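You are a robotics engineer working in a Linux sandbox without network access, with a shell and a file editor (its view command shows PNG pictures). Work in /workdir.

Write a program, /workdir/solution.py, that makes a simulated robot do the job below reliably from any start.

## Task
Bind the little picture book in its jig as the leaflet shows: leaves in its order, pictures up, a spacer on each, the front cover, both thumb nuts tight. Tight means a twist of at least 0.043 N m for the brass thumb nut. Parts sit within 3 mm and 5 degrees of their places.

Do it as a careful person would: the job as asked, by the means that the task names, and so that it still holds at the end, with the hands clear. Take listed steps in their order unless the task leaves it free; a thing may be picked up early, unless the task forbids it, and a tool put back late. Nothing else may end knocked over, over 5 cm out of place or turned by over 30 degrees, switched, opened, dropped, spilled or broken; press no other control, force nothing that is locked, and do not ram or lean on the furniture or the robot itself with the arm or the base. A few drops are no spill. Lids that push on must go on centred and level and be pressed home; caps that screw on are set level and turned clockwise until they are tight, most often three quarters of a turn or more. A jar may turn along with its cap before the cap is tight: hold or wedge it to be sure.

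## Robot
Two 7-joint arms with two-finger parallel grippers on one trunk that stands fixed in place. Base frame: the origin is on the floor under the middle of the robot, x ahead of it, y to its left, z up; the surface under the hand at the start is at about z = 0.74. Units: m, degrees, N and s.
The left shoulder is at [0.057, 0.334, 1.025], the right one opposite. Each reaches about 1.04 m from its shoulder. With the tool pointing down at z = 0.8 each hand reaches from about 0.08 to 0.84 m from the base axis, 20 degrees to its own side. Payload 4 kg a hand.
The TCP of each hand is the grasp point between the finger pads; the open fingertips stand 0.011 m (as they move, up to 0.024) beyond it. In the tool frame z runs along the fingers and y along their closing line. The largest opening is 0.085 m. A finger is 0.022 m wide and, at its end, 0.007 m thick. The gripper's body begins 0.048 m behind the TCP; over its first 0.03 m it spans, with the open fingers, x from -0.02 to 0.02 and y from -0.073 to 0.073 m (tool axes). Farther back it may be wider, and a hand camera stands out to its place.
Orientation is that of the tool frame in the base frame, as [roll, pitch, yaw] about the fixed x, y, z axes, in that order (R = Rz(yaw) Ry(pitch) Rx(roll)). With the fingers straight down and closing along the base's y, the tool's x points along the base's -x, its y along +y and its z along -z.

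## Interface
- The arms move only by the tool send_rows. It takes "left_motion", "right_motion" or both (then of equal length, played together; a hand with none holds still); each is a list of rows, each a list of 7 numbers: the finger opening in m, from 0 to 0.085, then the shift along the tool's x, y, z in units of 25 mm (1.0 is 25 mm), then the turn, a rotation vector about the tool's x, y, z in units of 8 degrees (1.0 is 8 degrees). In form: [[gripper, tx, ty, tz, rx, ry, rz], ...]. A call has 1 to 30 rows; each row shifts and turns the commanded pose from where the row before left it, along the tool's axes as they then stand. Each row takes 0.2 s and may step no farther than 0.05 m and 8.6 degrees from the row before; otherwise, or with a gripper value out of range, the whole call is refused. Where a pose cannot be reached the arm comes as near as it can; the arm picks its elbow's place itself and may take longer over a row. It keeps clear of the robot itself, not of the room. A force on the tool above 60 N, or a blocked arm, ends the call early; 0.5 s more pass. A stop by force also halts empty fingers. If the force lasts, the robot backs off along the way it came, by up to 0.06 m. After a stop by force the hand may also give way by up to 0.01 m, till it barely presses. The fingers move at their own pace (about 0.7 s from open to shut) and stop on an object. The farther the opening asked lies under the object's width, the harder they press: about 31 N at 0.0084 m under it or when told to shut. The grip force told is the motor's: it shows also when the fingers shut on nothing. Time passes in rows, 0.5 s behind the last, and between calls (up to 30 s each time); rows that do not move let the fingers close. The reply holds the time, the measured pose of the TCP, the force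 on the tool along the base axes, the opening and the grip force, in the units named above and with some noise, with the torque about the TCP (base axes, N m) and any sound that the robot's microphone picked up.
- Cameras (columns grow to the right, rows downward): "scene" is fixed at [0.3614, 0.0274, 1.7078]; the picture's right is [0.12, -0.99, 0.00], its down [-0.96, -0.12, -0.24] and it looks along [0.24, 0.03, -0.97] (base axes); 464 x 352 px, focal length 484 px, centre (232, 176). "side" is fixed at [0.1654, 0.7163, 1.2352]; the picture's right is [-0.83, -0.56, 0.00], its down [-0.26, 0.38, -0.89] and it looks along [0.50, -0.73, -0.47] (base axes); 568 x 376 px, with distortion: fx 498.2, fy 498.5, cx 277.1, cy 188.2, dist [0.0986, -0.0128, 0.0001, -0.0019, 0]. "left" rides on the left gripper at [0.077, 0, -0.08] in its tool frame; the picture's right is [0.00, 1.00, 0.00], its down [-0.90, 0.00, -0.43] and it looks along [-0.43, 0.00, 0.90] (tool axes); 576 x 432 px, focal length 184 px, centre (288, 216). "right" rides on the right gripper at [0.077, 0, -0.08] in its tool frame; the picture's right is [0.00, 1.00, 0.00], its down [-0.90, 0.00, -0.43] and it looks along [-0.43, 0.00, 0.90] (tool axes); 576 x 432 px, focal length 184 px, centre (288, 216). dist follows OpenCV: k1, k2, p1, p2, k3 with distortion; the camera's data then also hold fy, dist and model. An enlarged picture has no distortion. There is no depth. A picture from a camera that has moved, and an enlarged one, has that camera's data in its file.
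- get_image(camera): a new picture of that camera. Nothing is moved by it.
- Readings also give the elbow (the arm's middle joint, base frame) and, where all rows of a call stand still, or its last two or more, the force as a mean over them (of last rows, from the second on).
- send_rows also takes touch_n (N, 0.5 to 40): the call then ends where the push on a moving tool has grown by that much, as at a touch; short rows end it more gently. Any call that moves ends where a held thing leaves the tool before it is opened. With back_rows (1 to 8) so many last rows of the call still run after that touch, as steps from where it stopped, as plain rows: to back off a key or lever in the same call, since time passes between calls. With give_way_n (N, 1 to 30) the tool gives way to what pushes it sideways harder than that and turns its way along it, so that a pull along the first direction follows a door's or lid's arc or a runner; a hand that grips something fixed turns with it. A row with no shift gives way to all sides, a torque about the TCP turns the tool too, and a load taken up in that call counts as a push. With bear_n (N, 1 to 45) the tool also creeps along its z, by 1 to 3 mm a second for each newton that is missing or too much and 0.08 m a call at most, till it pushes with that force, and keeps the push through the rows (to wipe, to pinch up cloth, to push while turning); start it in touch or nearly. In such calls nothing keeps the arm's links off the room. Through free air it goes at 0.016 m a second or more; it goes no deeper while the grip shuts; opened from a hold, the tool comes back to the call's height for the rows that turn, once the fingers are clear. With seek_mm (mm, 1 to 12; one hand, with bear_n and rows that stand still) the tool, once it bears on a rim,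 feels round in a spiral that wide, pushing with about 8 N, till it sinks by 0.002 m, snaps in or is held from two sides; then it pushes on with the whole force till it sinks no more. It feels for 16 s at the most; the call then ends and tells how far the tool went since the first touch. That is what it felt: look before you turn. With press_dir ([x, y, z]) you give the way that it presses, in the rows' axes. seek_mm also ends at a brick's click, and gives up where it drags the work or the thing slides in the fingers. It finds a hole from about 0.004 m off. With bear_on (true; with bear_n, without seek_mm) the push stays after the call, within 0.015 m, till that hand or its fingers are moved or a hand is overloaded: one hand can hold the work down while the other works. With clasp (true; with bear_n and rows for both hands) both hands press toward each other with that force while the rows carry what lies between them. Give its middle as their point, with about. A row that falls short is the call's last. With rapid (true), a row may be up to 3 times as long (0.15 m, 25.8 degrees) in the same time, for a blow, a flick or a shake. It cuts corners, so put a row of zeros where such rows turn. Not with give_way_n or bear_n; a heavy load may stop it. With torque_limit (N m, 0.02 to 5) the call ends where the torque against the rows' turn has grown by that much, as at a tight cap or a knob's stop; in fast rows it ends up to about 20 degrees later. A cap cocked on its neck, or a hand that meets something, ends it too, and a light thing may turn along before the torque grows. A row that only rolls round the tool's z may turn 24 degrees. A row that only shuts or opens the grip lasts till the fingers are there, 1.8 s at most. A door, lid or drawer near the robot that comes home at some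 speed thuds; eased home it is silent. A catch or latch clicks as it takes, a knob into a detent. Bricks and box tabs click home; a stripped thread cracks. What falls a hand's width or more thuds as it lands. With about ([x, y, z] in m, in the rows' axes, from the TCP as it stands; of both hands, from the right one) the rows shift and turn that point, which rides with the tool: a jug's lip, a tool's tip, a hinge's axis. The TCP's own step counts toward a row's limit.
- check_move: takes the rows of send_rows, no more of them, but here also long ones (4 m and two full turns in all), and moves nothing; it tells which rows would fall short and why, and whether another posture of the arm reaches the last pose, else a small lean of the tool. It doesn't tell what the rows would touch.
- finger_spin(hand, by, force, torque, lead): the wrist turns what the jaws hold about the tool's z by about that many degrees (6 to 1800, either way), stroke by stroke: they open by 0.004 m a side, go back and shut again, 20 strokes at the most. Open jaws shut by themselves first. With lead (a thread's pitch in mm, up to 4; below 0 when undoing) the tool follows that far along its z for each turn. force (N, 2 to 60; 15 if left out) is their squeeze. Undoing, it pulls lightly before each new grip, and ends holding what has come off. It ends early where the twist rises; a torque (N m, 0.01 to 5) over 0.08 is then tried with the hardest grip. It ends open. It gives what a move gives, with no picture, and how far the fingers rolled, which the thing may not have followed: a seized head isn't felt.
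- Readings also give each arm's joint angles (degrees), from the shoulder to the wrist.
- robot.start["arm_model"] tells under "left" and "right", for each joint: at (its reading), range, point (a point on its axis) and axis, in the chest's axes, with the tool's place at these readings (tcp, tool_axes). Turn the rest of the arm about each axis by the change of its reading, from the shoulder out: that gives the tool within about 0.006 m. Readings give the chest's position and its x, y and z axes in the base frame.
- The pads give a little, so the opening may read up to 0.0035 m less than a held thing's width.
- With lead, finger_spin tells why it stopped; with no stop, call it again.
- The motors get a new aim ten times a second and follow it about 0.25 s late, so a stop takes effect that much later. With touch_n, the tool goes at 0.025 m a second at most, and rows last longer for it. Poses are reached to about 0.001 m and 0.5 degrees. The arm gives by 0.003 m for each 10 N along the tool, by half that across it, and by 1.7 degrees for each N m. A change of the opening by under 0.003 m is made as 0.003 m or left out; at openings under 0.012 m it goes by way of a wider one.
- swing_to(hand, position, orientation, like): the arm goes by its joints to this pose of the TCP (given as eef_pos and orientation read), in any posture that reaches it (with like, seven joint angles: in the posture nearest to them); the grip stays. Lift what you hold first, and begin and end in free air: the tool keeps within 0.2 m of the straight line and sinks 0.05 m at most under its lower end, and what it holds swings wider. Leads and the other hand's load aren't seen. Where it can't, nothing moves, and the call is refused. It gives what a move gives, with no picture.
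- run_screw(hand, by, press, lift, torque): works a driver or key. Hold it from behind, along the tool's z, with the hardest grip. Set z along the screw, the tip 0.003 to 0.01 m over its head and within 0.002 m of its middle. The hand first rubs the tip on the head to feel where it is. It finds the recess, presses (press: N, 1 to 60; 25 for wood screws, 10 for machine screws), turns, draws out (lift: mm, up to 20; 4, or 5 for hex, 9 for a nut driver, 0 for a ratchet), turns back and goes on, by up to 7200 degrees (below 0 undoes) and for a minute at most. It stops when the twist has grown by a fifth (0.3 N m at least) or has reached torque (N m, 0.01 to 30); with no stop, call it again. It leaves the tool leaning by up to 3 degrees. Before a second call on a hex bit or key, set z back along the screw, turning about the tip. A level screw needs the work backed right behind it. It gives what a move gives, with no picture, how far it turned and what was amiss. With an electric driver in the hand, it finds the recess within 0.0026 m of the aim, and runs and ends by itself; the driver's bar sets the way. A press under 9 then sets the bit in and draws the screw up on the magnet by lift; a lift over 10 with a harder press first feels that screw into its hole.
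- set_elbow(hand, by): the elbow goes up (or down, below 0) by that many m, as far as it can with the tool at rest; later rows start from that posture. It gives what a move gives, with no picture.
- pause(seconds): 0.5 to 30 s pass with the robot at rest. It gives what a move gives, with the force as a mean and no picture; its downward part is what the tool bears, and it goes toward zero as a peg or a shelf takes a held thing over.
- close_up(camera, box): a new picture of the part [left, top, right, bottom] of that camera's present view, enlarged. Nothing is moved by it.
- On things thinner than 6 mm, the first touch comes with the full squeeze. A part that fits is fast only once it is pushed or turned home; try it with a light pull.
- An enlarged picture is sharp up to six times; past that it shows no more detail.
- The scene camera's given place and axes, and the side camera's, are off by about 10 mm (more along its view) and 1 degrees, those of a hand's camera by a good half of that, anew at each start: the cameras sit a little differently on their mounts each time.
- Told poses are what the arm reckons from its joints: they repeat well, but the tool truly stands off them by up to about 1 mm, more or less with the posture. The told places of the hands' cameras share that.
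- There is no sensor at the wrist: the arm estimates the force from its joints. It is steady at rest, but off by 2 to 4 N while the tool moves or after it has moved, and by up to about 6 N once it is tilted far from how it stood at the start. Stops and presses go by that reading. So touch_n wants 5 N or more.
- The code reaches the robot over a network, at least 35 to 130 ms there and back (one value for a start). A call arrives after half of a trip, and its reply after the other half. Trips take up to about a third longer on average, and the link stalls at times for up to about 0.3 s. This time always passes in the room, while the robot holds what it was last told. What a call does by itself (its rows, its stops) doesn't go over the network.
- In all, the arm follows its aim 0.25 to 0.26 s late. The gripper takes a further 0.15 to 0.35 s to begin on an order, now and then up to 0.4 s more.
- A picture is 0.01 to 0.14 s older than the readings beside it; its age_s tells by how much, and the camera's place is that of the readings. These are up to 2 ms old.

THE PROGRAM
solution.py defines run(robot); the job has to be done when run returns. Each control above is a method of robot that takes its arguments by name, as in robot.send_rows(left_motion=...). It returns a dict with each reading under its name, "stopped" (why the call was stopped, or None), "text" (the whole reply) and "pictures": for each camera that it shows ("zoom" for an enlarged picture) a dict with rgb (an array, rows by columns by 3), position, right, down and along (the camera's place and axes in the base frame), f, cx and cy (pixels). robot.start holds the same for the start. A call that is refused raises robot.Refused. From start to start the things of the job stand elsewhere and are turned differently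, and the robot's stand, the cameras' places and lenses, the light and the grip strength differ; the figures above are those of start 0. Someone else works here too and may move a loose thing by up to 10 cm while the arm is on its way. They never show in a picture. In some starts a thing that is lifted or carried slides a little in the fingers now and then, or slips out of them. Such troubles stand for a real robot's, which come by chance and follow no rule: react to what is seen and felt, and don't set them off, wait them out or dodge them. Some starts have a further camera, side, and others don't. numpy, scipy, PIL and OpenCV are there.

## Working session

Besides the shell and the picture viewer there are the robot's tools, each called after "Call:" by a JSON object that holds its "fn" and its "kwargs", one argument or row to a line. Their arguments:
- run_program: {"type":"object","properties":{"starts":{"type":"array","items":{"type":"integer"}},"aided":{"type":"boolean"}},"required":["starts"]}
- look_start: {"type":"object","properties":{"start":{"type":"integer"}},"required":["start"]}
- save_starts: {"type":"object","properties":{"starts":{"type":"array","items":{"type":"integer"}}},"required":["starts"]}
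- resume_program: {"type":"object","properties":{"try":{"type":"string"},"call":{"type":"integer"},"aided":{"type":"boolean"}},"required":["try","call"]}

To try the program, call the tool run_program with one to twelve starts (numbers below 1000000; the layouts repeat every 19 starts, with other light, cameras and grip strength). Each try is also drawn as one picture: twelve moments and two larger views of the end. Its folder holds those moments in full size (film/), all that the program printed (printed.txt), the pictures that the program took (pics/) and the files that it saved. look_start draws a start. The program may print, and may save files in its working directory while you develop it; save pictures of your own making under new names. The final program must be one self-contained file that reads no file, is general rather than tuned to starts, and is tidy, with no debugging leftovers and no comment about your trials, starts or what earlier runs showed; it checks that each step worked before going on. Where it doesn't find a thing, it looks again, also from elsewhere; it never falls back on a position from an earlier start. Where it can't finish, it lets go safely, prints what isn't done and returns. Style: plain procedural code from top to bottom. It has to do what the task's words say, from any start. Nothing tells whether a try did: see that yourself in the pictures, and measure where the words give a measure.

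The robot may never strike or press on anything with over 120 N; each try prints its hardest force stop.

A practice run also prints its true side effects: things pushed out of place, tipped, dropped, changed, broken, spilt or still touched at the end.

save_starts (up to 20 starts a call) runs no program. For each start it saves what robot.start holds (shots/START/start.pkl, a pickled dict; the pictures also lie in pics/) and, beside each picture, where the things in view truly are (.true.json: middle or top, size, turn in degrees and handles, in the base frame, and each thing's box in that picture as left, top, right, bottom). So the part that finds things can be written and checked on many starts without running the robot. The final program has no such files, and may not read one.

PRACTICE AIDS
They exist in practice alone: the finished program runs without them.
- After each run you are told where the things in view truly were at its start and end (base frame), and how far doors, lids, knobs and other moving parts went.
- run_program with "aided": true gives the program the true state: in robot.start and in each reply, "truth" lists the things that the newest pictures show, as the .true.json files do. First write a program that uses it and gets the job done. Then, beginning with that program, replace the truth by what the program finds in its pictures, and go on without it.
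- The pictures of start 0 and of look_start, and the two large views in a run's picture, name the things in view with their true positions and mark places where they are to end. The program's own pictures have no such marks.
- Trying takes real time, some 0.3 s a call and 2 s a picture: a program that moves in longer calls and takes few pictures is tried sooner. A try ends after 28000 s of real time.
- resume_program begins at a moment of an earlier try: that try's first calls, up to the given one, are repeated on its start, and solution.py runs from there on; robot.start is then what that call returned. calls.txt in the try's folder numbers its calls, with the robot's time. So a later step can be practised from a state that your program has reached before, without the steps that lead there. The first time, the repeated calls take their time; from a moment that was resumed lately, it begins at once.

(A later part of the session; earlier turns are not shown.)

```bash
cd /workdir && cat src/p2.py
```

```text
# ---------------------------------------------------------------- pictures

def camera_pose(picture):
    u, _, v = np.linalg.svd(np.stack([picture["right"], picture["down"], picture["along"]], 1))
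    return pose(u @ v, picture["position"])


def pixels(lens, points):
    """Where points in the camera's frame fall in its picture."""
    depth = np.maximum(points[..., 2:], 0.001)
    return lens.centre + lens.f * points[..., :2] / depth


def sample(image, uv):
    flat = np.asarray(uv, np.float32).reshape(-1, uv.shape[-2], 2)
    values = cv2.remap(image, flat[..., 0], flat[..., 1], cv2.INTER_LINEAR, borderMode=cv2.BORDER_REPLICATE)
    return values.reshape(uv.shape[:-1] + (3,))


def tint(rgb):
    log = np.log(rgb + 6.0)
    return log - log.mean(-1, keepdims=True)


def tint_distance(rgb, wanted, spread=(0.85, 1.4)):
    """How unlike a colour is to the wanted tint, which shade makes deeper and glare paler."""
    seen, wanted = tint(rgb), np.asarray(wanted)
    strength = np.clip(seen @ wanted / (wanted @ wanted + 1e-9), *spread)
    return norm(seen - strength[..., None] * wanted, axis=-1)


def white_balance(rgb):
    colours = cv2.blur(rgb.astype(np.float32), (5, 5)).reshape(-1, 3)
    colours = colours[(colours.max(1) < 250) & (norm(tint(colours), axis=1) < 0.25)]
    white = np.median(colours[colours.mean(1) >= np.percentile(colours.mean(1), 85)], 0)
    return white.mean() / white


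def gripper_boxes(hand, T):
    """Boxes around the fingers, their links and the palm, as (pose, corner, corner) in mm."""
    half, tip = opening(hand) / MM / 2, fingertip(opening(hand))
    boxes = [(T, (-38, -45, -120), (32, 45, -47))]
    for s in (-1, 1):
        for x, y0, y1, z0, z1 in ((12.5, half - 1, half + 9, tip - 40, tip + 1),
                                  (10, half + 5, half + 22, tip - 48, tip - 12),
                                  (20, half + 2, half + 33, -50, tip - 36),
                                  (20, half / 2, half + 33, -60, tip - 52)):
            boxes.append((T, (-x, min(s * y0, s * y1), z0), (x, max(s * y0, s * y1), z1)))
    return boxes


def look(hand, points=None):
    """A picture from a hand's camera, enlarged around these points."""
    lens = S.lens[hand]
    centre, half = lens.size / 2, lens.size / 2
    if points is not None:
        uv = pixels(lens, apply(inv(tool(hand) @ S.mount[hand] @ S.correction[hand]), points))
        low, high = np.clip(uv.min(0), 0, lens.size), np.clip(uv.max(0), 0, lens.size)
        half = lens.size / 2 * np.clip(((high - low) / lens.size).max(), 1 / 6, 1)
        centre = np.clip((low + high) / 2, half, lens.size - half)
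    box = [int(round(v)) for v in (*(centre - half), *(centre + half))]
    picture = S.robot.close_up(camera=hand, box=box)["pictures"]["zoom"]
    told = camera_pose(picture)
    hand_pose = told @ inv(S.mount[hand])
    image = cv2.GaussianBlur((picture["rgb"] * lens.gain).astype(np.float32), (0, 0), 0.7)
    blockers = gripper_boxes(hand, hand_pose)
    if S.leaflet is not None:
        blockers.append((S.leaflet, (-220, -5, -8), (220, 345, -1)))
    return SimpleNamespace(image=image, f=picture["f"], centre=np.array([picture["cx"], picture["cy"]]) - 0.5,
                           told=told, camera=told @ S.correction[hand], tool=hand_pose, blockers=blockers)


def visible(view, points):
    """Which points lie inside the picture with no blocker in front of them."""
    local = apply(inv(view.camera), points)
    uv = pixels(view, local)
    seen = (local[:, 2] > 0.02) & (uv > 3).all(1) & (uv < np.array(view.image.shape[1::-1]) - 4).all(1)
    for T, low, high in view.blockers:
        eye = apply(inv(T), view.camera[:3, 3]) / MM
        ray = apply(inv(T), points) / MM - eye + 1e-9
        a, b = (low - eye) / ray, (high - eye) / ray
        seen &= np.minimum(a, b).max(1) > np.minimum(np.maximum(a, b).min(1), 1)
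    return seen


def rectify(view, points):
    """The picture's colours at a grid of points, and where they can be seen."""
    seen = visible(view, points[::3, ::3].reshape(-1, 3)).reshape(points[::3, ::3].shape[:2])
    seen = seen.repeat(3, 0).repeat(3, 1)[:points.shape[0], :points.shape[1]]
    return sample(view.image, pixels(view, apply(inv(view.camera), points))), seen


# ---------------------------------------------------------------- outlines of the parts
# An outline is an array of rows: point, direction along the edge, direction out of the material.

def edge(a, b, out):
    a, b = np.array(a, float), np.array(b, float)
    length = norm(b - a)
    s = np.linspace(1 / length, 1 - 1 / length, max(2, int(length / 2)))[:, None]
    return np.hstack([a + s * (b - a), np.tile([*(b - a) / length, *out], (len(s), 1))])


def block_edges(x0, x1, y, low, high, eye):
    """Silhouette of a block's near end, far end and sides: the lower edge where a wall faces the eye."""
    walls = (((x1, -y), (x1, y), (1, 0)), ((x0, -y), (x0, y), (-1, 0)),
             ((x0, y), (x1, y), (0, 1)), ((x0, -y), (x1, -y), (0, -1)))
    edges = []
    for a, b, out in walls:
        z = low if np.dot(eye[:2] - a, out) > 0 else high
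        edges.append(edge((*a, z), (*b, z), (*out, 0)))
    return edges


def print_edges(x0, x1, y, z, eye):
    return [e * [1, 1, 1, 1, 1, 1, -1, -1, 1] for e in block_edges(x0, x1, y, z, z, eye)]


def hole_edges(thickness, eye):
    """The rims of what shows through the two holes."""
    radial, edges = circle(28), []
    for y in (-HOLE_Y, HOLE_Y):
        rim = (0, y, 0) + HOLE_R * radial
        rim[:, 2] = np.where(((eye - rim) * radial).sum(1) < 0, 0, thickness)
        other = rim + (eye - rim) * ((thickness - 2 * rim[:, 2]) / (eye[2] - rim[:, 2]))[:, None]
        through = norm(other[:, :2] - (0, y), axis=1) < HOLE_R
        edges.append(np.hstack([rim, np.cross((0, 0, 1), radial), -radial])[through])
    return edges


def turned_edges(y, rings, eye, step):
    """Silhouette of a turned shape, given as rings of (radius, height)."""
    points = np.vstack([r * circle(36) + (0, y, z) for r, z in rings])
    centre = points.mean(0)
    sight, *across = np.linalg.svd((centre - eye)[None])[2]
    flat = (points - eye) @ np.transpose(across) / ((points - eye) @ sight)[:, None]
    hull = points[cv2.convexHull(np.float32(flat * 1000), returnPoints=False).ravel()]
    rows = []
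    for a, b in zip(hull, np.roll(hull, -1, 0)):
        out = np.cross(b - a, a - eye)
        out *= np.sign(out @ (a - centre)) / norm(out)
        count = max(1, int(norm(b - a) / step))
        rows += [(*(a + (k + 0.5) / count * (b - a)), *(b - a) / norm(b - a), *out) for k in range(count)]
    return np.array(rows)


def outlines(kind, eye):
    """A thing's outlines as seen from the eye, each with points that show its own colour."""
    if kind == "nut":
        rings = ((NUT_R, 0), (NUT_R, NUT_H - 1), (NUT_R - 1, NUT_H))
        return [(turned_edges(0, rings, eye, 0.6), grid((-4, 0, 4), (-4, 0, 4), (2, 6)))]
    if kind == "jig":
        return [(np.vstack(block_edges(*JIG, JIG_FOOT, JIG_TOP, eye)),
                 np.vstack([grid(range(-115, 25, 6), (-41, 41), [JIG_TOP]),
                            grid((-119, 25), range(-36, 37, 6), [JIG_TOP])]))]
    if kind == "spacer":
        edges = block_edges(-SPACER_HALF, SPACER_HALF, HALF, 0, SPACER, eye) + hole_edges(SPACER, eye)
        return [(np.vstack(edges), grid((-4, 0, 4), range(-12, 13, 4), [SPACER]))]
    if kind == "back":
        edges = [side[9:-9] for side in block_edges(FAR, NEAR, HALF, 0, COVER, eye)]    # between the corner fences
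    elif kind == "cover":
        edges = block_edges(FAR, NEAR, HALF, 0, COVER, eye) + hole_edges(COVER, eye) + print_edges(*LABEL, COVER, eye)
    else:
        stub = block_edges(STEP + 3, NEAR, HALF, 0, STUB, eye)
        edges = (block_edges(FAR, STEP, HALF, 0, LEAF, eye)[1:] + stub[:1] + stub[2:]
                 + hole_edges(STUB, eye) + print_edges(*PICTURE, LEAF, eye))
    return [(np.vstack(edges), grid((-16, -8, -4, 0, 4), range(-12, 13, 4), [STUB]))]


# ---------------------------------------------------------------- fitting outlines to a picture

def find_edges(view, T, kind, reach, loose=False):
    """Look across each visible outline point for where the thing's colour ends; a loose nut may lie on wood.

    Gives rows of: point, picture normal, the edge's place along it, found or not, pixels a metre.
    """
    local = inv(view.camera) @ T
    found = [np.zeros((0, 8))]
    for outline, inside in outlines(kind, inv(local)[:3, 3] / MM):
        outline = outline[visible(view, apply(T, outline[:, :3] * MM))]
        inside = inside[visible(view, apply(T, inside * MM))]
        if len(outline) < 3 or len(inside) < 3:
            continue
        points = outline[:, :3] * MM
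        uv = pixels(view, apply(local, points))
        along = pixels(view, apply(local, points + 0.2 * MM * outline[:, 3:6])) - uv
        along /= norm(along, axis=1, keepdims=True) + 1e-9
        outward = pixels(view, apply(local, points + 0.2 * MM * outline[:, 6:])) - uv
        normal = along[:, ::-1] * (1, -1)
        normal *= np.sign((normal * outward).sum(1, keepdims=True))
        scale = view.f / np.median(apply(local, points)[:, 2])
        width = max(2.5, reach * scale)
        steps = np.arange(-int(width) - 4, int(width) + 5.0)
        profile = np.mean([sample(view.image, (uv + k * along)[:, None] + steps[:, None] * normal[:, None])
                           for k in (-1, 0, 1)], 0)
        own = np.median(sample(view.image, pixels(view, apply(local, inside * MM))), 0)
        brass = kind == "nut"
        unlike = tint_distance(profile, TINT["nut"], (0.6, 2.2)) if brass else tint_distance(profile, tint(own))
        if kind == "spacer":
            unlike += 0.6 * np.maximum(0, np.log((profile.mean(-1) + 6) / (own.mean() + 6)) - 0.2)
        apart = np.minimum(unlike + 2 * (brass and loose) * np.maximum(0, tint(profile) @ (0.38, -1, 0)), 0.45)
        rise = (apart[:, 4:] + apart[:, 3:-1] - apart[:, 1:-3] - apart[:, :-4]) / 2
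        best = 1 + (rise * np.exp(-0.5 * (steps[2:-2] / width) ** 2))[:, 1:-1].argmax(1)
        each = np.arange(len(best))
        window = profile[each[:, None], best[:, None] + np.arange(-1, 6)]
        change = window[:, -1] - window[:, 0]
        if kind != "spacer":
            change -= 0.9 * np.outer(change @ own, own) / (own @ own + 1e-9)
        weight = np.maximum(0, (np.diff(window, axis=1) * change[:, None]).sum(2)) ** 2 + 1e-9
        place = (normal * uv).sum(1) + steps[best + 2] + weight @ np.arange(-2.5, 3) / weight.sum(1)
        right_colour = unlike[each, best] < 0.2 if brass else tint_distance(own, TINT[kind], (0.5, 3)) < 0.16
        found.append(np.column_stack([points, normal, place, (rise[each, best] > 0.06) & right_colour,
                                      np.full(len(best), scale)]))
    return np.vstack(found)


def misfit(view, T, edges):
    """Distance in metres from each model point to the edge found for it."""
    uv = pixels(view, apply(inv(view.camera) @ T, edges[:, :3]))
    return ((uv * edges[:, 3:5]).sum(1) - edges[:, 5]) / edges[:, 7]


def fit(kind, guess, slack, views, widest=6, least=0.35, loose=False):
    """Fit a thing's pose to pictures.

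    slack is how far off the guess may be (three values in mm, three in degrees), widest is the
    first band searched for edges, and least is the share of the outline that has to show.
    """
    def errors(v, edges):
        return np.concatenate([misfit(view, guess @ nudge(v), e) for view, e in zip(views, edges)])

    slack, v = np.array(slack) * np.repeat([MM, np.pi / 180], 3), np.zeros(6)
    for reach in np.array(BANDS[BANDS.index(widest):]) * MM:
        edges = [find_edges(view, guess @ nudge(v), kind, reach, loose) for view in views]
        used = [e[e[:, 6] > 0] for e in edges]
        if sum(len(e) for e in used) < 15:
            return SimpleNamespace(pose=guess, quality=0.0, edges=np.vstack(used))
        for _ in range(4):
            error = errors(v, used)
            slope = np.stack([errors(v + d, used) - error for d in 1e-5 * np.eye(6)], 1) / 1e-5
            weight = 1 / (1 + (error / max(0.35 * reach, 0.4 * MM)) ** 2) ** 2 / (1.4 * reach) ** 2
            v -= np.linalg.solve(slope.T @ (slope * weight[:, None]) + np.diag(slack ** -2),
                                 slope.T @ (weight * error) + v / slack ** 2)
    T, error, edges = guess @ nudge(v), errors(v, edges), np.vstack(edges)
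    matched = (edges[:, 6] > 0) & (abs(error) < np.maximum(0.4 * MM, 1 / edges[:, 7]))
    whole = sum(len(outline) for outline, _ in outlines(kind, (inv(T) @ views[0].camera)[:3, 3] / MM))
    return SimpleNamespace(pose=T, quality=matched.sum() / max(len(edges), least * whole), edges=edges[matched])


def fit_loose(kind, guess, slacks, views, widest):
    """Fit a thing that may lie anyhow; a later slack, or a nut on its side, has to do clearly better."""
    starts = [(turned_nut(guess) if kind == "nut" else guess, slack) for slack in slacks]
    if kind == "nut":
        starts += [(turned_nut(guess, rot("yz", (90, yaw))), (10, 10, 10, 20, 0.1, 0.1)) for yaw in range(0, 180, 30)]
    results = [fit(kind, *starts[0], views, widest, loose=True)]
    if results[0].quality < 0.9:
        results += [fit(kind, *start, views, widest, loose=True) for start in starts[1:]]
    return max(results, key=lambda result: result.quality + 0.1 * (result is results[0]))


# ---------------------------------------------------------------- finding things

def template(kind, yaw, cell):
    """Weights that favour a thing's colour where it should be and punish it around."""
    low, high = bounds(kind)
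    centre = (low + high) / 2
    radius = int((norm(high[:2] - centre[:2]) + 9) / cell)
    u, v = np.meshgrid(*[np.arange(-radius, radius + 1) * cell] * 2, indexing="ij")
    x, y, _ = np.moveaxis(np.stack([u, v, 0 * u], -1) @ rot("z", yaw) + centre, -1, 0)

    def beyond(x0, x1, half):
        return np.maximum(np.maximum(x0 - x, x - x1), abs(y) - half)

    out = np.hypot(x, y) - NUT_R if kind == "nut" else beyond(low[0], high[0], high[1])
    own, other = out < -0.5, (out > 2.5) & (out < 8)
    if kind == "jig":
        own &= beyond(FAR, NEAR, HALF) > 3
    elif kind == "cover":
        own &= beyond(*LABEL) > 1
        other |= beyond(*LABEL) < -1
    elif kind in LEAVES:
        own &= beyond(*PICTURE) > 0
    return np.float32(own / own.sum() - other / other.sum())


def candidates(view, kind, count, height, cell=1.5):
    """Rough poses of the likeliest things of a kind in a picture, from a top-down map of its colour."""
    xs, ys = np.arange(0.3, 0.95, cell * MM), np.arange(-0.6, 0.6, cell * MM)
    colours, seen = rectify(view, np.stack(np.meshgrid(xs, ys, [height], indexing="ij"), -1)[:, :, 0])
    if kind == "spacer":
        shade = colours.mean(-1) / np.percentile(view.image.mean(-1), 92)
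        match = np.exp(-(norm(tint(colours), axis=-1) / 0.16) ** 2) * np.clip((0.55 - shade) / 0.15, 0, 1)
    else:
        spread, tolerance = ((0.45, 2), 0.13) if kind == "nut" else ((0.8, 1.7), 0.08)
        match = np.exp(-(tint_distance(colours, TINT[kind], spread) / tolerance) ** 2)
    if kind == "nut":       # brass is greener than wood
        match *= tint(colours) @ (-0.3, 1, 0) > 0
    match = np.float32(np.where(seen, match, 0.3))
    yaws = [0] if kind == "nut" else range(0, 360 if kind in LEAVES + ("cover",) else 180, 6)
    score, turn = np.full(match.shape, -1.0), np.zeros(match.shape)
    for yaw in yaws:
        value = cv2.filter2D(match, -1, template(kind, yaw, cell))
        turn[value > score] = yaw
        score = np.maximum(score, value)
    rough = []
    for _ in range(count):
        i, j = np.unravel_index(score.argmax(), score.shape)
        if score[i, j] < 0.3:
            break
        cv2.circle(score, (int(j), int(i)), int(min(bounds(kind)[1, :2]) * 1.8 / cell), -1.0, -1)
        centre = bounds(kind).mean(0) * MM
        top = JIG_TOP if kind == "jig" else bounds(kind)[1, 2]
        for flip in (0, 180) if kind in LEAVES + ("cover",) else (0,):
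            rough.append(pose(rot("z", turn[i, j] + flip), (xs[i], ys[j], height)) @ shift(-centre[0], 0, -top * MM))
    return rough


def spot(hand, kind, count=1, lift=0.0, least=0.62):
    """The things of a kind that this hand's camera makes out from where it is, best first."""
    height = {"jig": TABLE + 0.018, "nut": TABLE + 0.009}.get(kind, REST + 0.002) + lift
    slacks = {"jig": [(20, 20, 15, 1, 1, 10)], "nut": [(20, 20, 2, 0.1, 0.1, 0.1), (40, 40, 40, 0.1, 0.1, 0.1)]}
    slacks = slacks.get(kind, [(20, 20, 15, 1, 1, 10), (30, 30, 30, 20, 20, 10)])
    found = []
    for guess in candidates(look(hand), kind, count + 3, height):
        places = [middle(kind, result.pose) for result in found]
        if len(places) >= count and all(norm(middle(kind, guess) - place) > 0.02 for place in places):
            break
        view = look(hand, corners(kind, guess, 16))
        result = fit_loose(kind, guess, slacks, [view], widest=12 if kind == "jig" else 6)
        if result.quality > least and -0.015 < middle(kind, result.pose)[2] - TABLE < 0.075:
            found.append(result)
    distinct = []
    for result in sorted(found, key=lambda result: -result.quality):
        if all(norm(middle(kind, result.pose) - middle(kind, T)) > 0.01 for T in distinct):
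            distinct.append(result.pose)
    return distinct


def vantage(point, aside=0.0, height=0.11):
    """The nearer hand, and a pose from which its camera looks down on a point."""
    hand = min(HANDS, key=lambda hand: norm(point - S.shoulder[hand]))
    bearing = np.degrees(np.arctan2(*(point - S.shoulder[hand])[1::-1]))
    for back, lean in product((0.06, 0.1, 0.15, 0.2, 0.3), range(0, 33, 8)):
        T = pose(downward(bearing, lean), point + rot("z", bearing) @ (-back, aside, height))
        if possible(hand, T):
            return hand, T
    raise Setback("no camera can be brought there")


def visit(hand, T):
    """Bring an open, empty hand to a pose and let it settle for a picture."""
    use(hand)
    S.jaw[hand] = 0.085
    far = norm((T - S.aim[hand])[:3, 3]) > 0.2
    travel(hand, T, TABLE + 0.17 if far else CLEAR)
    follow(hand, [S.aim[hand]])
    return hand


def sightings(kind, near=None, count=1, lifts=(0.0,), least=0.62):
    """Things of a kind as they show around a place, then from one lookout after another."""
    lookouts = [] if near is None else [vantage(np.r_[near[:2], TABLE], aside, 0.16) for aside in (0, 0.08, -0.08)]
    for hand, heading, x, y in (("right", 180, 0.58, -0.05), ("left", 0, 0.58, 0.15), ("right", 180, 0.64, -0.25),
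                                ("right", 150, 0.50, -0.15), ("left", -30, 0.50, 0.30), ("left", 0, 0.62, 0.05)):
        lookouts.append((hand, pose(downward(heading), (x, y, TABLE + 0.24))))
    for (hand, lookout), lift in product(lookouts, lifts):
        found = spot(visit(hand, lookout), kind, count, lift, least)
        yield from found if near is None else sorted(found, key=lambda T: norm(middle(kind, T) - near))


def search(kind, near=None):
    for T in sightings(kind, near):
        return T
    raise Setback(f"the {NAMES[kind]} is nowhere to be seen")


def examine(kind, T):
    """The pose of a part that may lie anyhow, from three close views; None if they do not bear it out."""
    point, views = middle(kind, T), []
    slack, least = ((15, 15, 15, 0.1, 0.1, 0.1), 0.5) if kind == "nut" else ((15, 15, 15, 12, 12, 8), 0.4)
    for aside in (0, 0.06, -0.06):
        views.append(look(visit(*vantage(point, aside)), corners(kind, T, 20)))
        views[-1].blockers += posts()
        result = fit_loose(kind, T, [slack], views, widest=9)
        T = result.pose if result.quality > 0.4 else T
    if result.quality < least:
        return None
    T = shift(z=max(0.0, TABLE - corners(kind, T)[:, 2].min())) @ T
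    return open_end(T) if kind == "nut" else T


def open_end(T):
    """Of the two poses that fit a nut's outline, the one whose open end shows the sharp edge of the bore."""
    ends, scores = [T, turned_nut(T, T[:3, :3] @ rot("x", 180))], []
    rings = np.arange(0.5, 5)[:, None, None] * circle(24) * MM
    for end in ends:
        view = look(visit(*vantage(middle("nut", T) - end[:3, 2] * (0.08, 0.08, 0))), corners("nut", T, 10))
        local = inv(view.camera) @ end
        brightness = np.log(6 + sample(view.image, pixels(view, apply(local, rings))).mean(-1))
        facing = max(0.0, local[:3, 2] @ local[:3, 3] / norm(local[:3, 3]) - 0.15)
        scores.append(facing * (np.diff(brightness, 2, axis=0).std() - 0.18))
    return ends[np.argmax(scores)]


def fastened():
    """The poses of the nuts that are screwed on."""
    return [S.jig @ shift(0, y * MM, (STACK + COVER) * MM) for y in S.nuts]


def posts():
    """Boxes around the posts and the nuts on them."""
    return ([(S.jig, (-3, y - 3, 0), (3, y + 3, POST_TOP)) for y in (-HOLE_Y, HOLE_Y)]
            + [(T, *bounds("nut")) for T in fastened()])


def post_tip(y):
    return pose(p=apply(S.jig, (0, y * MM, POST_TOP * MM)))


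def find_tip(hand, tip):
    """The exact place of a post's tip, which shows as a plain disc; the book has some play in the jig."""
    view = look(hand, corners("nut", tip, 10))
    ring, places = circle(24), grid(*[np.arange(-2.5, 2.51, 0.1)] * 2, [0])
    core, inside, outside = (
        np.log(6 + sample(view.image, pixels(view, apply(inv(view.camera) @ tip, (places[:, None] + r * ring) * MM))))
        for r in (0.5, 1.15, 1.7))
    rim, spots = (np.minimum(norm(colours - core.mean(1, keepdims=True), axis=2) / 0.3, 1).mean(1)
                  for colours in (outside, inside))
    return tip @ shift(*places[np.argmax(rim - spots)] * MM) if np.max(rim - spots) > 0.4 else tip


def measure_jig(hand, *blockers):
    """Bring the jig's pose up to date from a picture; tells whether enough of it showed."""
    view = look(hand, corners("jig", S.jig, 8))
    view.blockers += [(S.jig, (FAR - 2, -HALF - 2, -1), (NEAR + 2, HALF + 2, S.height + 1)), *blockers]
    result = fit("jig", S.jig, (6, 6, 0.6, 0.2, 0.2, 3), [view], least=0.3)
    if result.quality > 0.55:
        S.jig = level(result.pose)
    return result.quality > 0.55


def find_jig():
    """Measure the jig afresh, searching for it if it has been moved."""
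    if measure_jig(visit(*vantage(middle("jig", S.jig)))):
        return
    T = level(search("jig", middle("jig", S.jig)))
    T[2, 3] = S.jig[2, 3]
    S.jig = T if T[:3, 0] @ S.jig[:3, 0] > 0 else end_for_end("jig", T)
    measure_jig(visit(*vantage(middle("jig", S.jig))))


def orient_jig():
    """Tell the jig's ends apart: the posts break the plain colour of the back cover."""
    find_jig()
    view = look(vantage(middle("jig", S.jig))[0], corners("jig", S.jig, 8))
    feet = np.array([grid(range(-4, 5), y + np.arange(-4, 5), [0]) for y in (-HOLE_Y, HOLE_Y)]) * MM
    ends = [S.jig, end_for_end("jig", S.jig)]
    marks = [np.log(6 + sample(view.image, pixels(view, apply(inv(view.camera) @ T, feet)))).std(1).mean()
             for T in ends]
    if max(marks) < 3 * min(marks):
        raise Setback("the posts cannot be made out")
    S.jig = ends[np.argmax(marks)]


def calibrate(hand, kind, T):
    """Find how a hand's camera really sits, from views of one part as the hand turns over it."""
    def errors(v):
        for view, _ in shots:
            view.camera = view.told @ nudge(v[:6])
        seen = [misfit(view, T @ nudge(v[6:]), edges) / MM for view, edges in shots]
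        return np.concatenate(seen + [v[:6] / np.repeat([0.006, 0.01], 3)])

    use(hand)
    centre = middle(kind, T)
    toward = (S.shoulder[hand] - centre) * (1, 1, 0)
    over = centre + toward * max(0.03, norm(toward) - 0.62) / norm(toward)
    shots, v, scatter = [], np.zeros(12), np.inf
    for turn, lean, height in ((0, 0, 0.17), (0, 22, 0.11), (55, -18, 0.12), (115, 0, 0.11), (0, 0, 0.09),
                               (-55, -18, 0.12), (-115, 0, 0.11)):
        goal = pose(downward(MID_HEADING[hand] + turn, lean), over + (0, 0, height))
        if not possible(hand, goal):
            continue
        travel(hand, goal)
        follow(hand, [S.aim[hand]])
        view = look(hand, corners(kind, T @ nudge(v[6:]), 18))
        result = fit(kind, T @ nudge(v[6:]), (15, 15, 10, 2, 2, 5), [view], widest=12)
        if result.quality > 0.7:
            shots.append((view, result.edges))
            solution = least_squares(errors, v, x_scale=0.001)
            v, scatter = solution.x, np.std(solution.fun)
            S.correction[hand] = nudge(v[:6])
    if len(shots) < 5 or scatter > 0.7:
        S.correction[hand] = np.eye(4)
        raise Setback(f"the {hand} camera's views of the {NAMES[kind]} disagree")


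def leaflet_behind(jig):
    """The face of the leaflet that leans behind the jig: x across it, y up it, z out of it."""
    foot = middle("jig", jig)
    return pose(rot("y", 38) @ np.array([[0, 0, -1], [-1, 0, 0], [0, 1, 0]]), (foot[0] + 0.07, foot[1], TABLE))


def read_leaflet():
    """The order of the leaves: each is drawn in full colour only in the step that adds it."""
    us, vs = np.arange(-0.36, 0.3, MM), np.arange(0.10, 0.36, MM)
    face = apply(S.leaflet, np.stack(np.meshgrid(us, vs, [0], indexing="ij"), -1)[:, :, 0])
    for hand, aside, back in (("left", 0.03, 0.13), ("right", -0.03, 0.13), ("left", 0.08, 0.18)):
        use(hand)
        travel(hand, pose(downward(0, 38), S.leaflet[:3, 3] + (-back, aside, 0.33)), TABLE + 0.17)
        colours, seen = rectify(look(hand, face[::50, ::37].reshape(-1, 3)), face)
        places = {}
        for colour in LEAVES:
            match = np.exp(-(tint_distance(colours, TINT[colour], (0.9, 3)) / 0.1) ** 2) * seen
            mass = cv2.GaussianBlur(np.float32(match), (0, 0), 14)
            i, j = np.unravel_index(mass.argmax(), mass.shape)
            peak = mass[i, j]
            cv2.circle(mass, (int(j), int(i)), 50, 0.0, -1)
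            if peak > 0.05 and peak > 1.4 * mass.max():
                places[colour] = (i, j)
        if len(places) == len(LEAVES):
            S.leaflet = S.leaflet @ shift(np.mean([us[i] for i, _ in places.values()]) + 0.041)
            top = max(j for _, j in places.values())
            return sorted(places, key=lambda colour: (round((top - places[colour][1]) / 95), places[colour][0]))
    raise Setback("the leaflet cannot be read")


def set_up(robot):
    S.robot, S.reading, S.leaflet, S.held = robot, robot.start, None, None
    S.top, S.height, S.nuts, S.misses = ("back", -COVER), 0.0, [], 0
    S.aim, S.jaw, S.lens, S.mount, S.correction, S.shoulder = {}, {}, {}, {}, {}, {}
    chest = pose(np.transpose(robot.start["chest axes"]), robot.start["chest position"])
    for hand in HANDS:
        picture = robot.start["pictures"][hand]
        arm = robot.start["arm_model"][hand]
        S.aim[hand], S.jaw[hand] = tool(hand), 0.085
        S.lens[hand] = SimpleNamespace(f=picture["f"], centre=np.array([picture["cx"], picture["cy"]]),
                                       size=np.array(picture["rgb"].shape[1::-1]), gain=white_balance(picture["rgb"]))
        S.mount[hand], S.correction[hand] = inv(tool(hand)) @ camera_pose(picture), np.eye(4)
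        S.shoulder[hand] = apply(chest, arm["point"][1])
        S.hand_length = norm(np.subtract(arm["tcp"], arm["point"][5]))
```

```bash
cd /workdir && cat src/dbg.py off.py res.sh mk.sh ed.py
```

```text
# ======== debugging tail
import pickle, time, os, builtins
np.set_printoptions(precision=2,suppress=True,linewidth=200)
def _show(W): return '(%.1f %.1f %.1f|%.1f %.1f %.1f)'%(*(W[:3,3]*1e3),*Rotation.from_matrix(W[:3,:3]).as_euler('xyz',degrees=True))
_lf=open('log.txt','w',buffering=1)
def log(*a): builtins.print('%6.1f #%d'%(S.reading['time_s'],S.robot._n if isinstance(S.robot._n,int) else 0),*a,file=_lf)
def print(*a): log('PRINT',*a); builtins.print('#%d'%S.robot._n,*[str(x)[:130] for x in a])
_fit=fit; _cnt=[0]; SAVE=True
def _draw(view,kind,r,txt):
    im=np.clip(view.image,0,255).astype(np.uint8)[:,:,::-1].copy()
    m=find_edges(view,r.pose,kind,.6*MM)
    if len(m):
        e=misfit(view,r.pose,m); uv=pixels(view,apply(inv(view.camera)@r.pose,m[:,:3]))
        for (u,v),x,g,sc in zip(uv,e,m[:,6],m[:,7]): cv2.circle(im,(int(u*16),int(v*16)),14,(0,255,0) if g and abs(x)<max(.4*MM,1/sc) else (0,0,255),-1,cv2.LINE_AA,4)
    cv2.putText(im,txt,(4,425),0,.45,(0,255,255),1); return im
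def _pack(view): return {**{k:v for k,v in vars(view).items() if k not in('image','raw')},'png':cv2.imencode('.jpg',np.clip(view.raw,0,255).astype(np.uint8),[1,97,cv2.IMWRITE_JPEG_SAMPLING_FACTOR,cv2.IMWRITE_JPEG_SAMPLING_FACTOR_444])[1],'gain':S.lens[view.hand].gain}
import sys
def fit(kind,guess,slack,views,*a,**k):
    r=_fit(kind,guess,slack,views,*a,**k); _cnt[0]+=1
    log('fit%03d'%_cnt[0],[n for n in (sys._getframe(i).f_code.co_name for i in (1,2,3,4,5,6)) if n not in('fit','fit_loose','<listcomp>','<genexpr>')][0],kind,'q %.2f n %d'%(r.quality,len(r.edges)),_show(r.pose),'d',_show(inv(guess)@r.pose),*(['jig:',_show(inv(S.jig)@r.pose)] if hasattr(S,'jig') and norm((S.jig-r.pose)[:2,3])<.03 and kind!='jig' else []))
    if SAVE:
        os.makedirs('fits',exist_ok=True); cv2.imwrite('fits/%03d.jpg'%_cnt[0],_draw(views[-1],kind,r,'%s %.2f'%(kind,r.quality)))
        pickle.dump(([_pack(v) for v in views],kind,guess,slack,a,r.pose),open('fits/%03d.pkl'%_cnt[0],'wb'))
    return r
_look=look; _last=[None]; _cp=camera_pose
def camera_pose(p):
    _last[0]=p['rgb']; return _cp(p)
def look(hand,*a,**k):
    v=_look(hand,*a,**k); v.raw=_last[0]; v.hand=hand; v.n=S.robot._n
    if not a and SAVE: os.makedirs('fits',exist_ok=True); pickle.dump(_pack(v),open('fits/wide%03d.pkl'%v.n,'wb')); log('wide%03d'%v.n)
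    return v
def _sound():
    for k,v in S.reading.items():
        if ('sound' in k or 'hear' in k or 'micro' in k) and v: log('SOUND',k,v); builtins.print('#%d SOUND'%S.robot._n,v)
_follow=follow; VERB=True
def follow(hand,poses,**o):
    s=_follow(hand,poses,**o); r=S.reading; _sound()
    if VERB and poses: log('  mv',hand[0],len(poses),_show(tool(hand)),'err',(tool(hand)-poses[-1])[:3,3]*1e3,'F',r[hand+'_ft_force'],'w',r[hand+'_grip_width'],r[hand+'_gripper_force'],o or '',(s or '')[:90])
    return s
def truth(name=''):
    t=S.robot.get_image(camera='scene').get('truth') or []
    return [(x['name'],x['centre'],x['yaw'],x['tilt']) for x in t if name in x['name']]
def save_state(name='state'):
    pickle.dump({k:v for k,v in vars(S).items() if k not in('robot','reading')},open('%s.pkl'%name,'wb')); log('STATE',name)
def load_state(robot,path):
    vars(S).update(pickle.load(open('/workdir/runs/'+path+'.pkl','rb'))); S.robot=robot; S.reading=robot.start
    for h in HANDS: S.aim[h]=tool(h)
def side(p,r=.05,cam='side'):
    pic=S.robot.get_image(camera=cam); log('   TRUTH',[(x['name'][:10],x['centre'],x['yaw'],x['tilt']) for x in pic.get('truth') or [] if norm(np.subtract(x['centre'],p))<.075])
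    pic=pic['pictures'][cam]; q=apply(inv(camera_pose(pic)),p); u,v=pic['cx']+pic['f']*q[0]/q[2],pic['cy']+pic['f']*q[1]/q[2]; w=pic['f']*r/q[2]
    z=S.robot.close_up(camera=cam,box=[int(u-w*1.5),int(v-w),int(u+w*1.5),int(v+w)])['pictures']['zoom']
    _cnt[0]+=1; os.makedirs('fits',exist_ok=True); cv2.imwrite('fits/%03d_side.jpg'%_cnt[0],z['rgb'][:,:,::-1])
def _wrap(name,before=None,after=None):
    f=globals()[name]
    def g(*a,**k):
        if before: before(*a)
        r=f(*a,**k)
        if after: after(r,*a)
        return r
    globals()[name]=g
_step=[0]
def _st(*a): save_state('s%d'%_step[0]); log('STEP',*a); _step[0]+=1
_wrap('add_flat',_st); _wrap('add_nut',_st)
_wrap('let_go',lambda: save_state('e%d'%S.robot._n))
_wrap('plan_flat',None,lambda r,*a: log('PLAN',a[0],r[0],_show(r[2])))
_wrap('take',lambda h,k,T,g,w: log('TAKE',sys._getframe(2).f_code.co_name,k,h,_show(T),'grip',_show(g),'w %.1f'%(w*1e3)))
_wrap('examine',None,lambda r,*a: log('EXAMINED',a[0],None if r is None else (_show(r),'axis',r[:3,2])))
_wrap('release',lambda h: S.held and log('RELEASE',S.held.kind,_show(tool(h)@S.held.pose),'slant %.0f'%slant(tool(h)@S.held.pose)))
_wrap('coax',lambda k,T,h: log('COAX',k,_show(T)))
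_wrap('reseat_book',lambda T: log('RESEAT',_show(inv(S.jig)@T)))
_wrap('plan_nut',None,lambda r,*a: log('PLAN nut',r))
_wrap('nut_on_post',lambda *a: None,lambda r,*a: log('NUT gap',None if r is None else '%.2f'%((r[2,3]-S.jig[2,3])/MM-22)))
_sj=set_jaw
def set_jaw(hand,w):
    if 'fingers rolled' in S.reading: log('SPIN',S.reading['fingers rolled'],S.reading['strokes'],S.reading['stopped']); _sound()
    _sj(hand,w)
_wrap('find_tip',None,lambda r,*a: log('TIP',(r-a[1])[:3,3]*1e3,'z %.2f'%(a[1][2,3]*1e3)))
_wrap('creep',None,lambda r,*a: S.held and S.held.kind=='nut' and log('NUTZ',_show(tool(a[0])@S.held.pose)))
import warnings; warnings.filterwarnings('ignore')
def snap(hand,tag=''):
    v=_look(hand,apply(tool(hand),grid((-.03,.03),(-.03,.03),(0,.04)))); _cnt[0]+=1
    cv2.imwrite('fits/%03d_snap.jpg'%_cnt[0],np.clip(v.image,0,255).astype(np.uint8)[:,:,::-1]); log('SNAP',_cnt[0],tag,truth('nut'))
# offline helpers: load the program's sources and replay saved views
import pickle, json, glob, sys, os
import numpy as np, cv2
from types import SimpleNamespace
exec(''.join(open('/workdir/src/%s.py'%n).read() for n in ('p1','p2','p3')))
np.set_printoptions(precision=2,suppress=True,linewidth=200)
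def show(W): return '(%.1f %.1f %.1f|%.1f %.1f %.1f)'%(*(W[:3,3]*1e3),*Rotation.from_matrix(W[:3,:3]).as_euler('xyz',degrees=True))
def unpack(v):
    v=dict(v); rgb=cv2.imdecode(v.pop('png'),1); view=SimpleNamespace(**v); view.raw=rgb
    view.image=cv2.GaussianBlur((rgb*view.gain).astype(np.float32),(0,0),0.7); return view
def loadfit(run,k):
    views,kind,guess,slack,a,res=pickle.load(open('/workdir/runs/%s/fits/%03d.pkl'%(run,k),'rb'))
    return [unpack(v) for v in views],kind,guess,slack,a,res
def loadwide(run,n): return unpack(pickle.load(open('/workdir/runs/%s/fits/wide%03d.pkl'%(run,n),'rb')))
def loadstate(path): vars(S).update(pickle.load(open('/workdir/runs/'+path+'.pkl','rb')))
def draw(view,kind,T,txt=''):
    im=np.clip(view.image,0,255).astype(np.uint8)[:,:,::-1].copy()
    m=find_edges(view,T,kind,.6*MM)
    if len(m):
        e=misfit(view,T,m); uv=pixels(view,apply(inv(view.camera)@T,m[:,:3]))
        for (u,v),x,g,sc in zip(uv,e,m[:,6],m[:,7]): cv2.circle(im,(int(u*16),int(v*16)),14,(0,255,0) if g and abs(x)<max(.4*MM,1/sc) else (0,0,255),-1,cv2.LINE_AA,4)
    cv2.putText(im,txt,(4,425),0,.45,(0,255,255),1); return im
#!/bin/sh
# res.sh STATE "python statement(s)"
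cd /workdir; cat > src/res.py <<EOT

def run(robot):
    load_state(robot,'$1')
    if not hasattr(S,'nuts'): S.nuts=[]
    for T in S.known['nut']: T[2,3]=TABLE
    if S.top[0]=='spacer': S.top=(LEAVES[int(S.top[1]//LEAF)],S.top[1]-STUB)
    def next_part(kind):
        globals()['next_part']=_np; return None
    _np=globals()['next_part']; globals()['next_part']=next_part
    regroup('resumed')
    $2
    for h in HANDS: park(h)
EOT
./mk.sh src/res.py
#!/bin/sh
cd /workdir; cat src/p1.py src/p2.py src/p3.py src/dbg.py $1 > solution.py; python3 -m pyflakes solution.py 2>/dev/null; python3 -c "import ast;ast.parse(open('solution.py').read())"
def sub(path,a,b,n=1):
    s=open(path).read(); assert s.count(a)>=1,(path,a); open(path,'w').write(s.replace(a,b,n))
def between(path,a,b,new):
    s=open(path).read(); i=s.index(a); j=s.index(b,i); open(path,'w').write(s[:i]+new+s[j:])
p1,p2,p3,dbg='src/p1.py','src/p2.py','src/p3.py','src/dbg.py'
```

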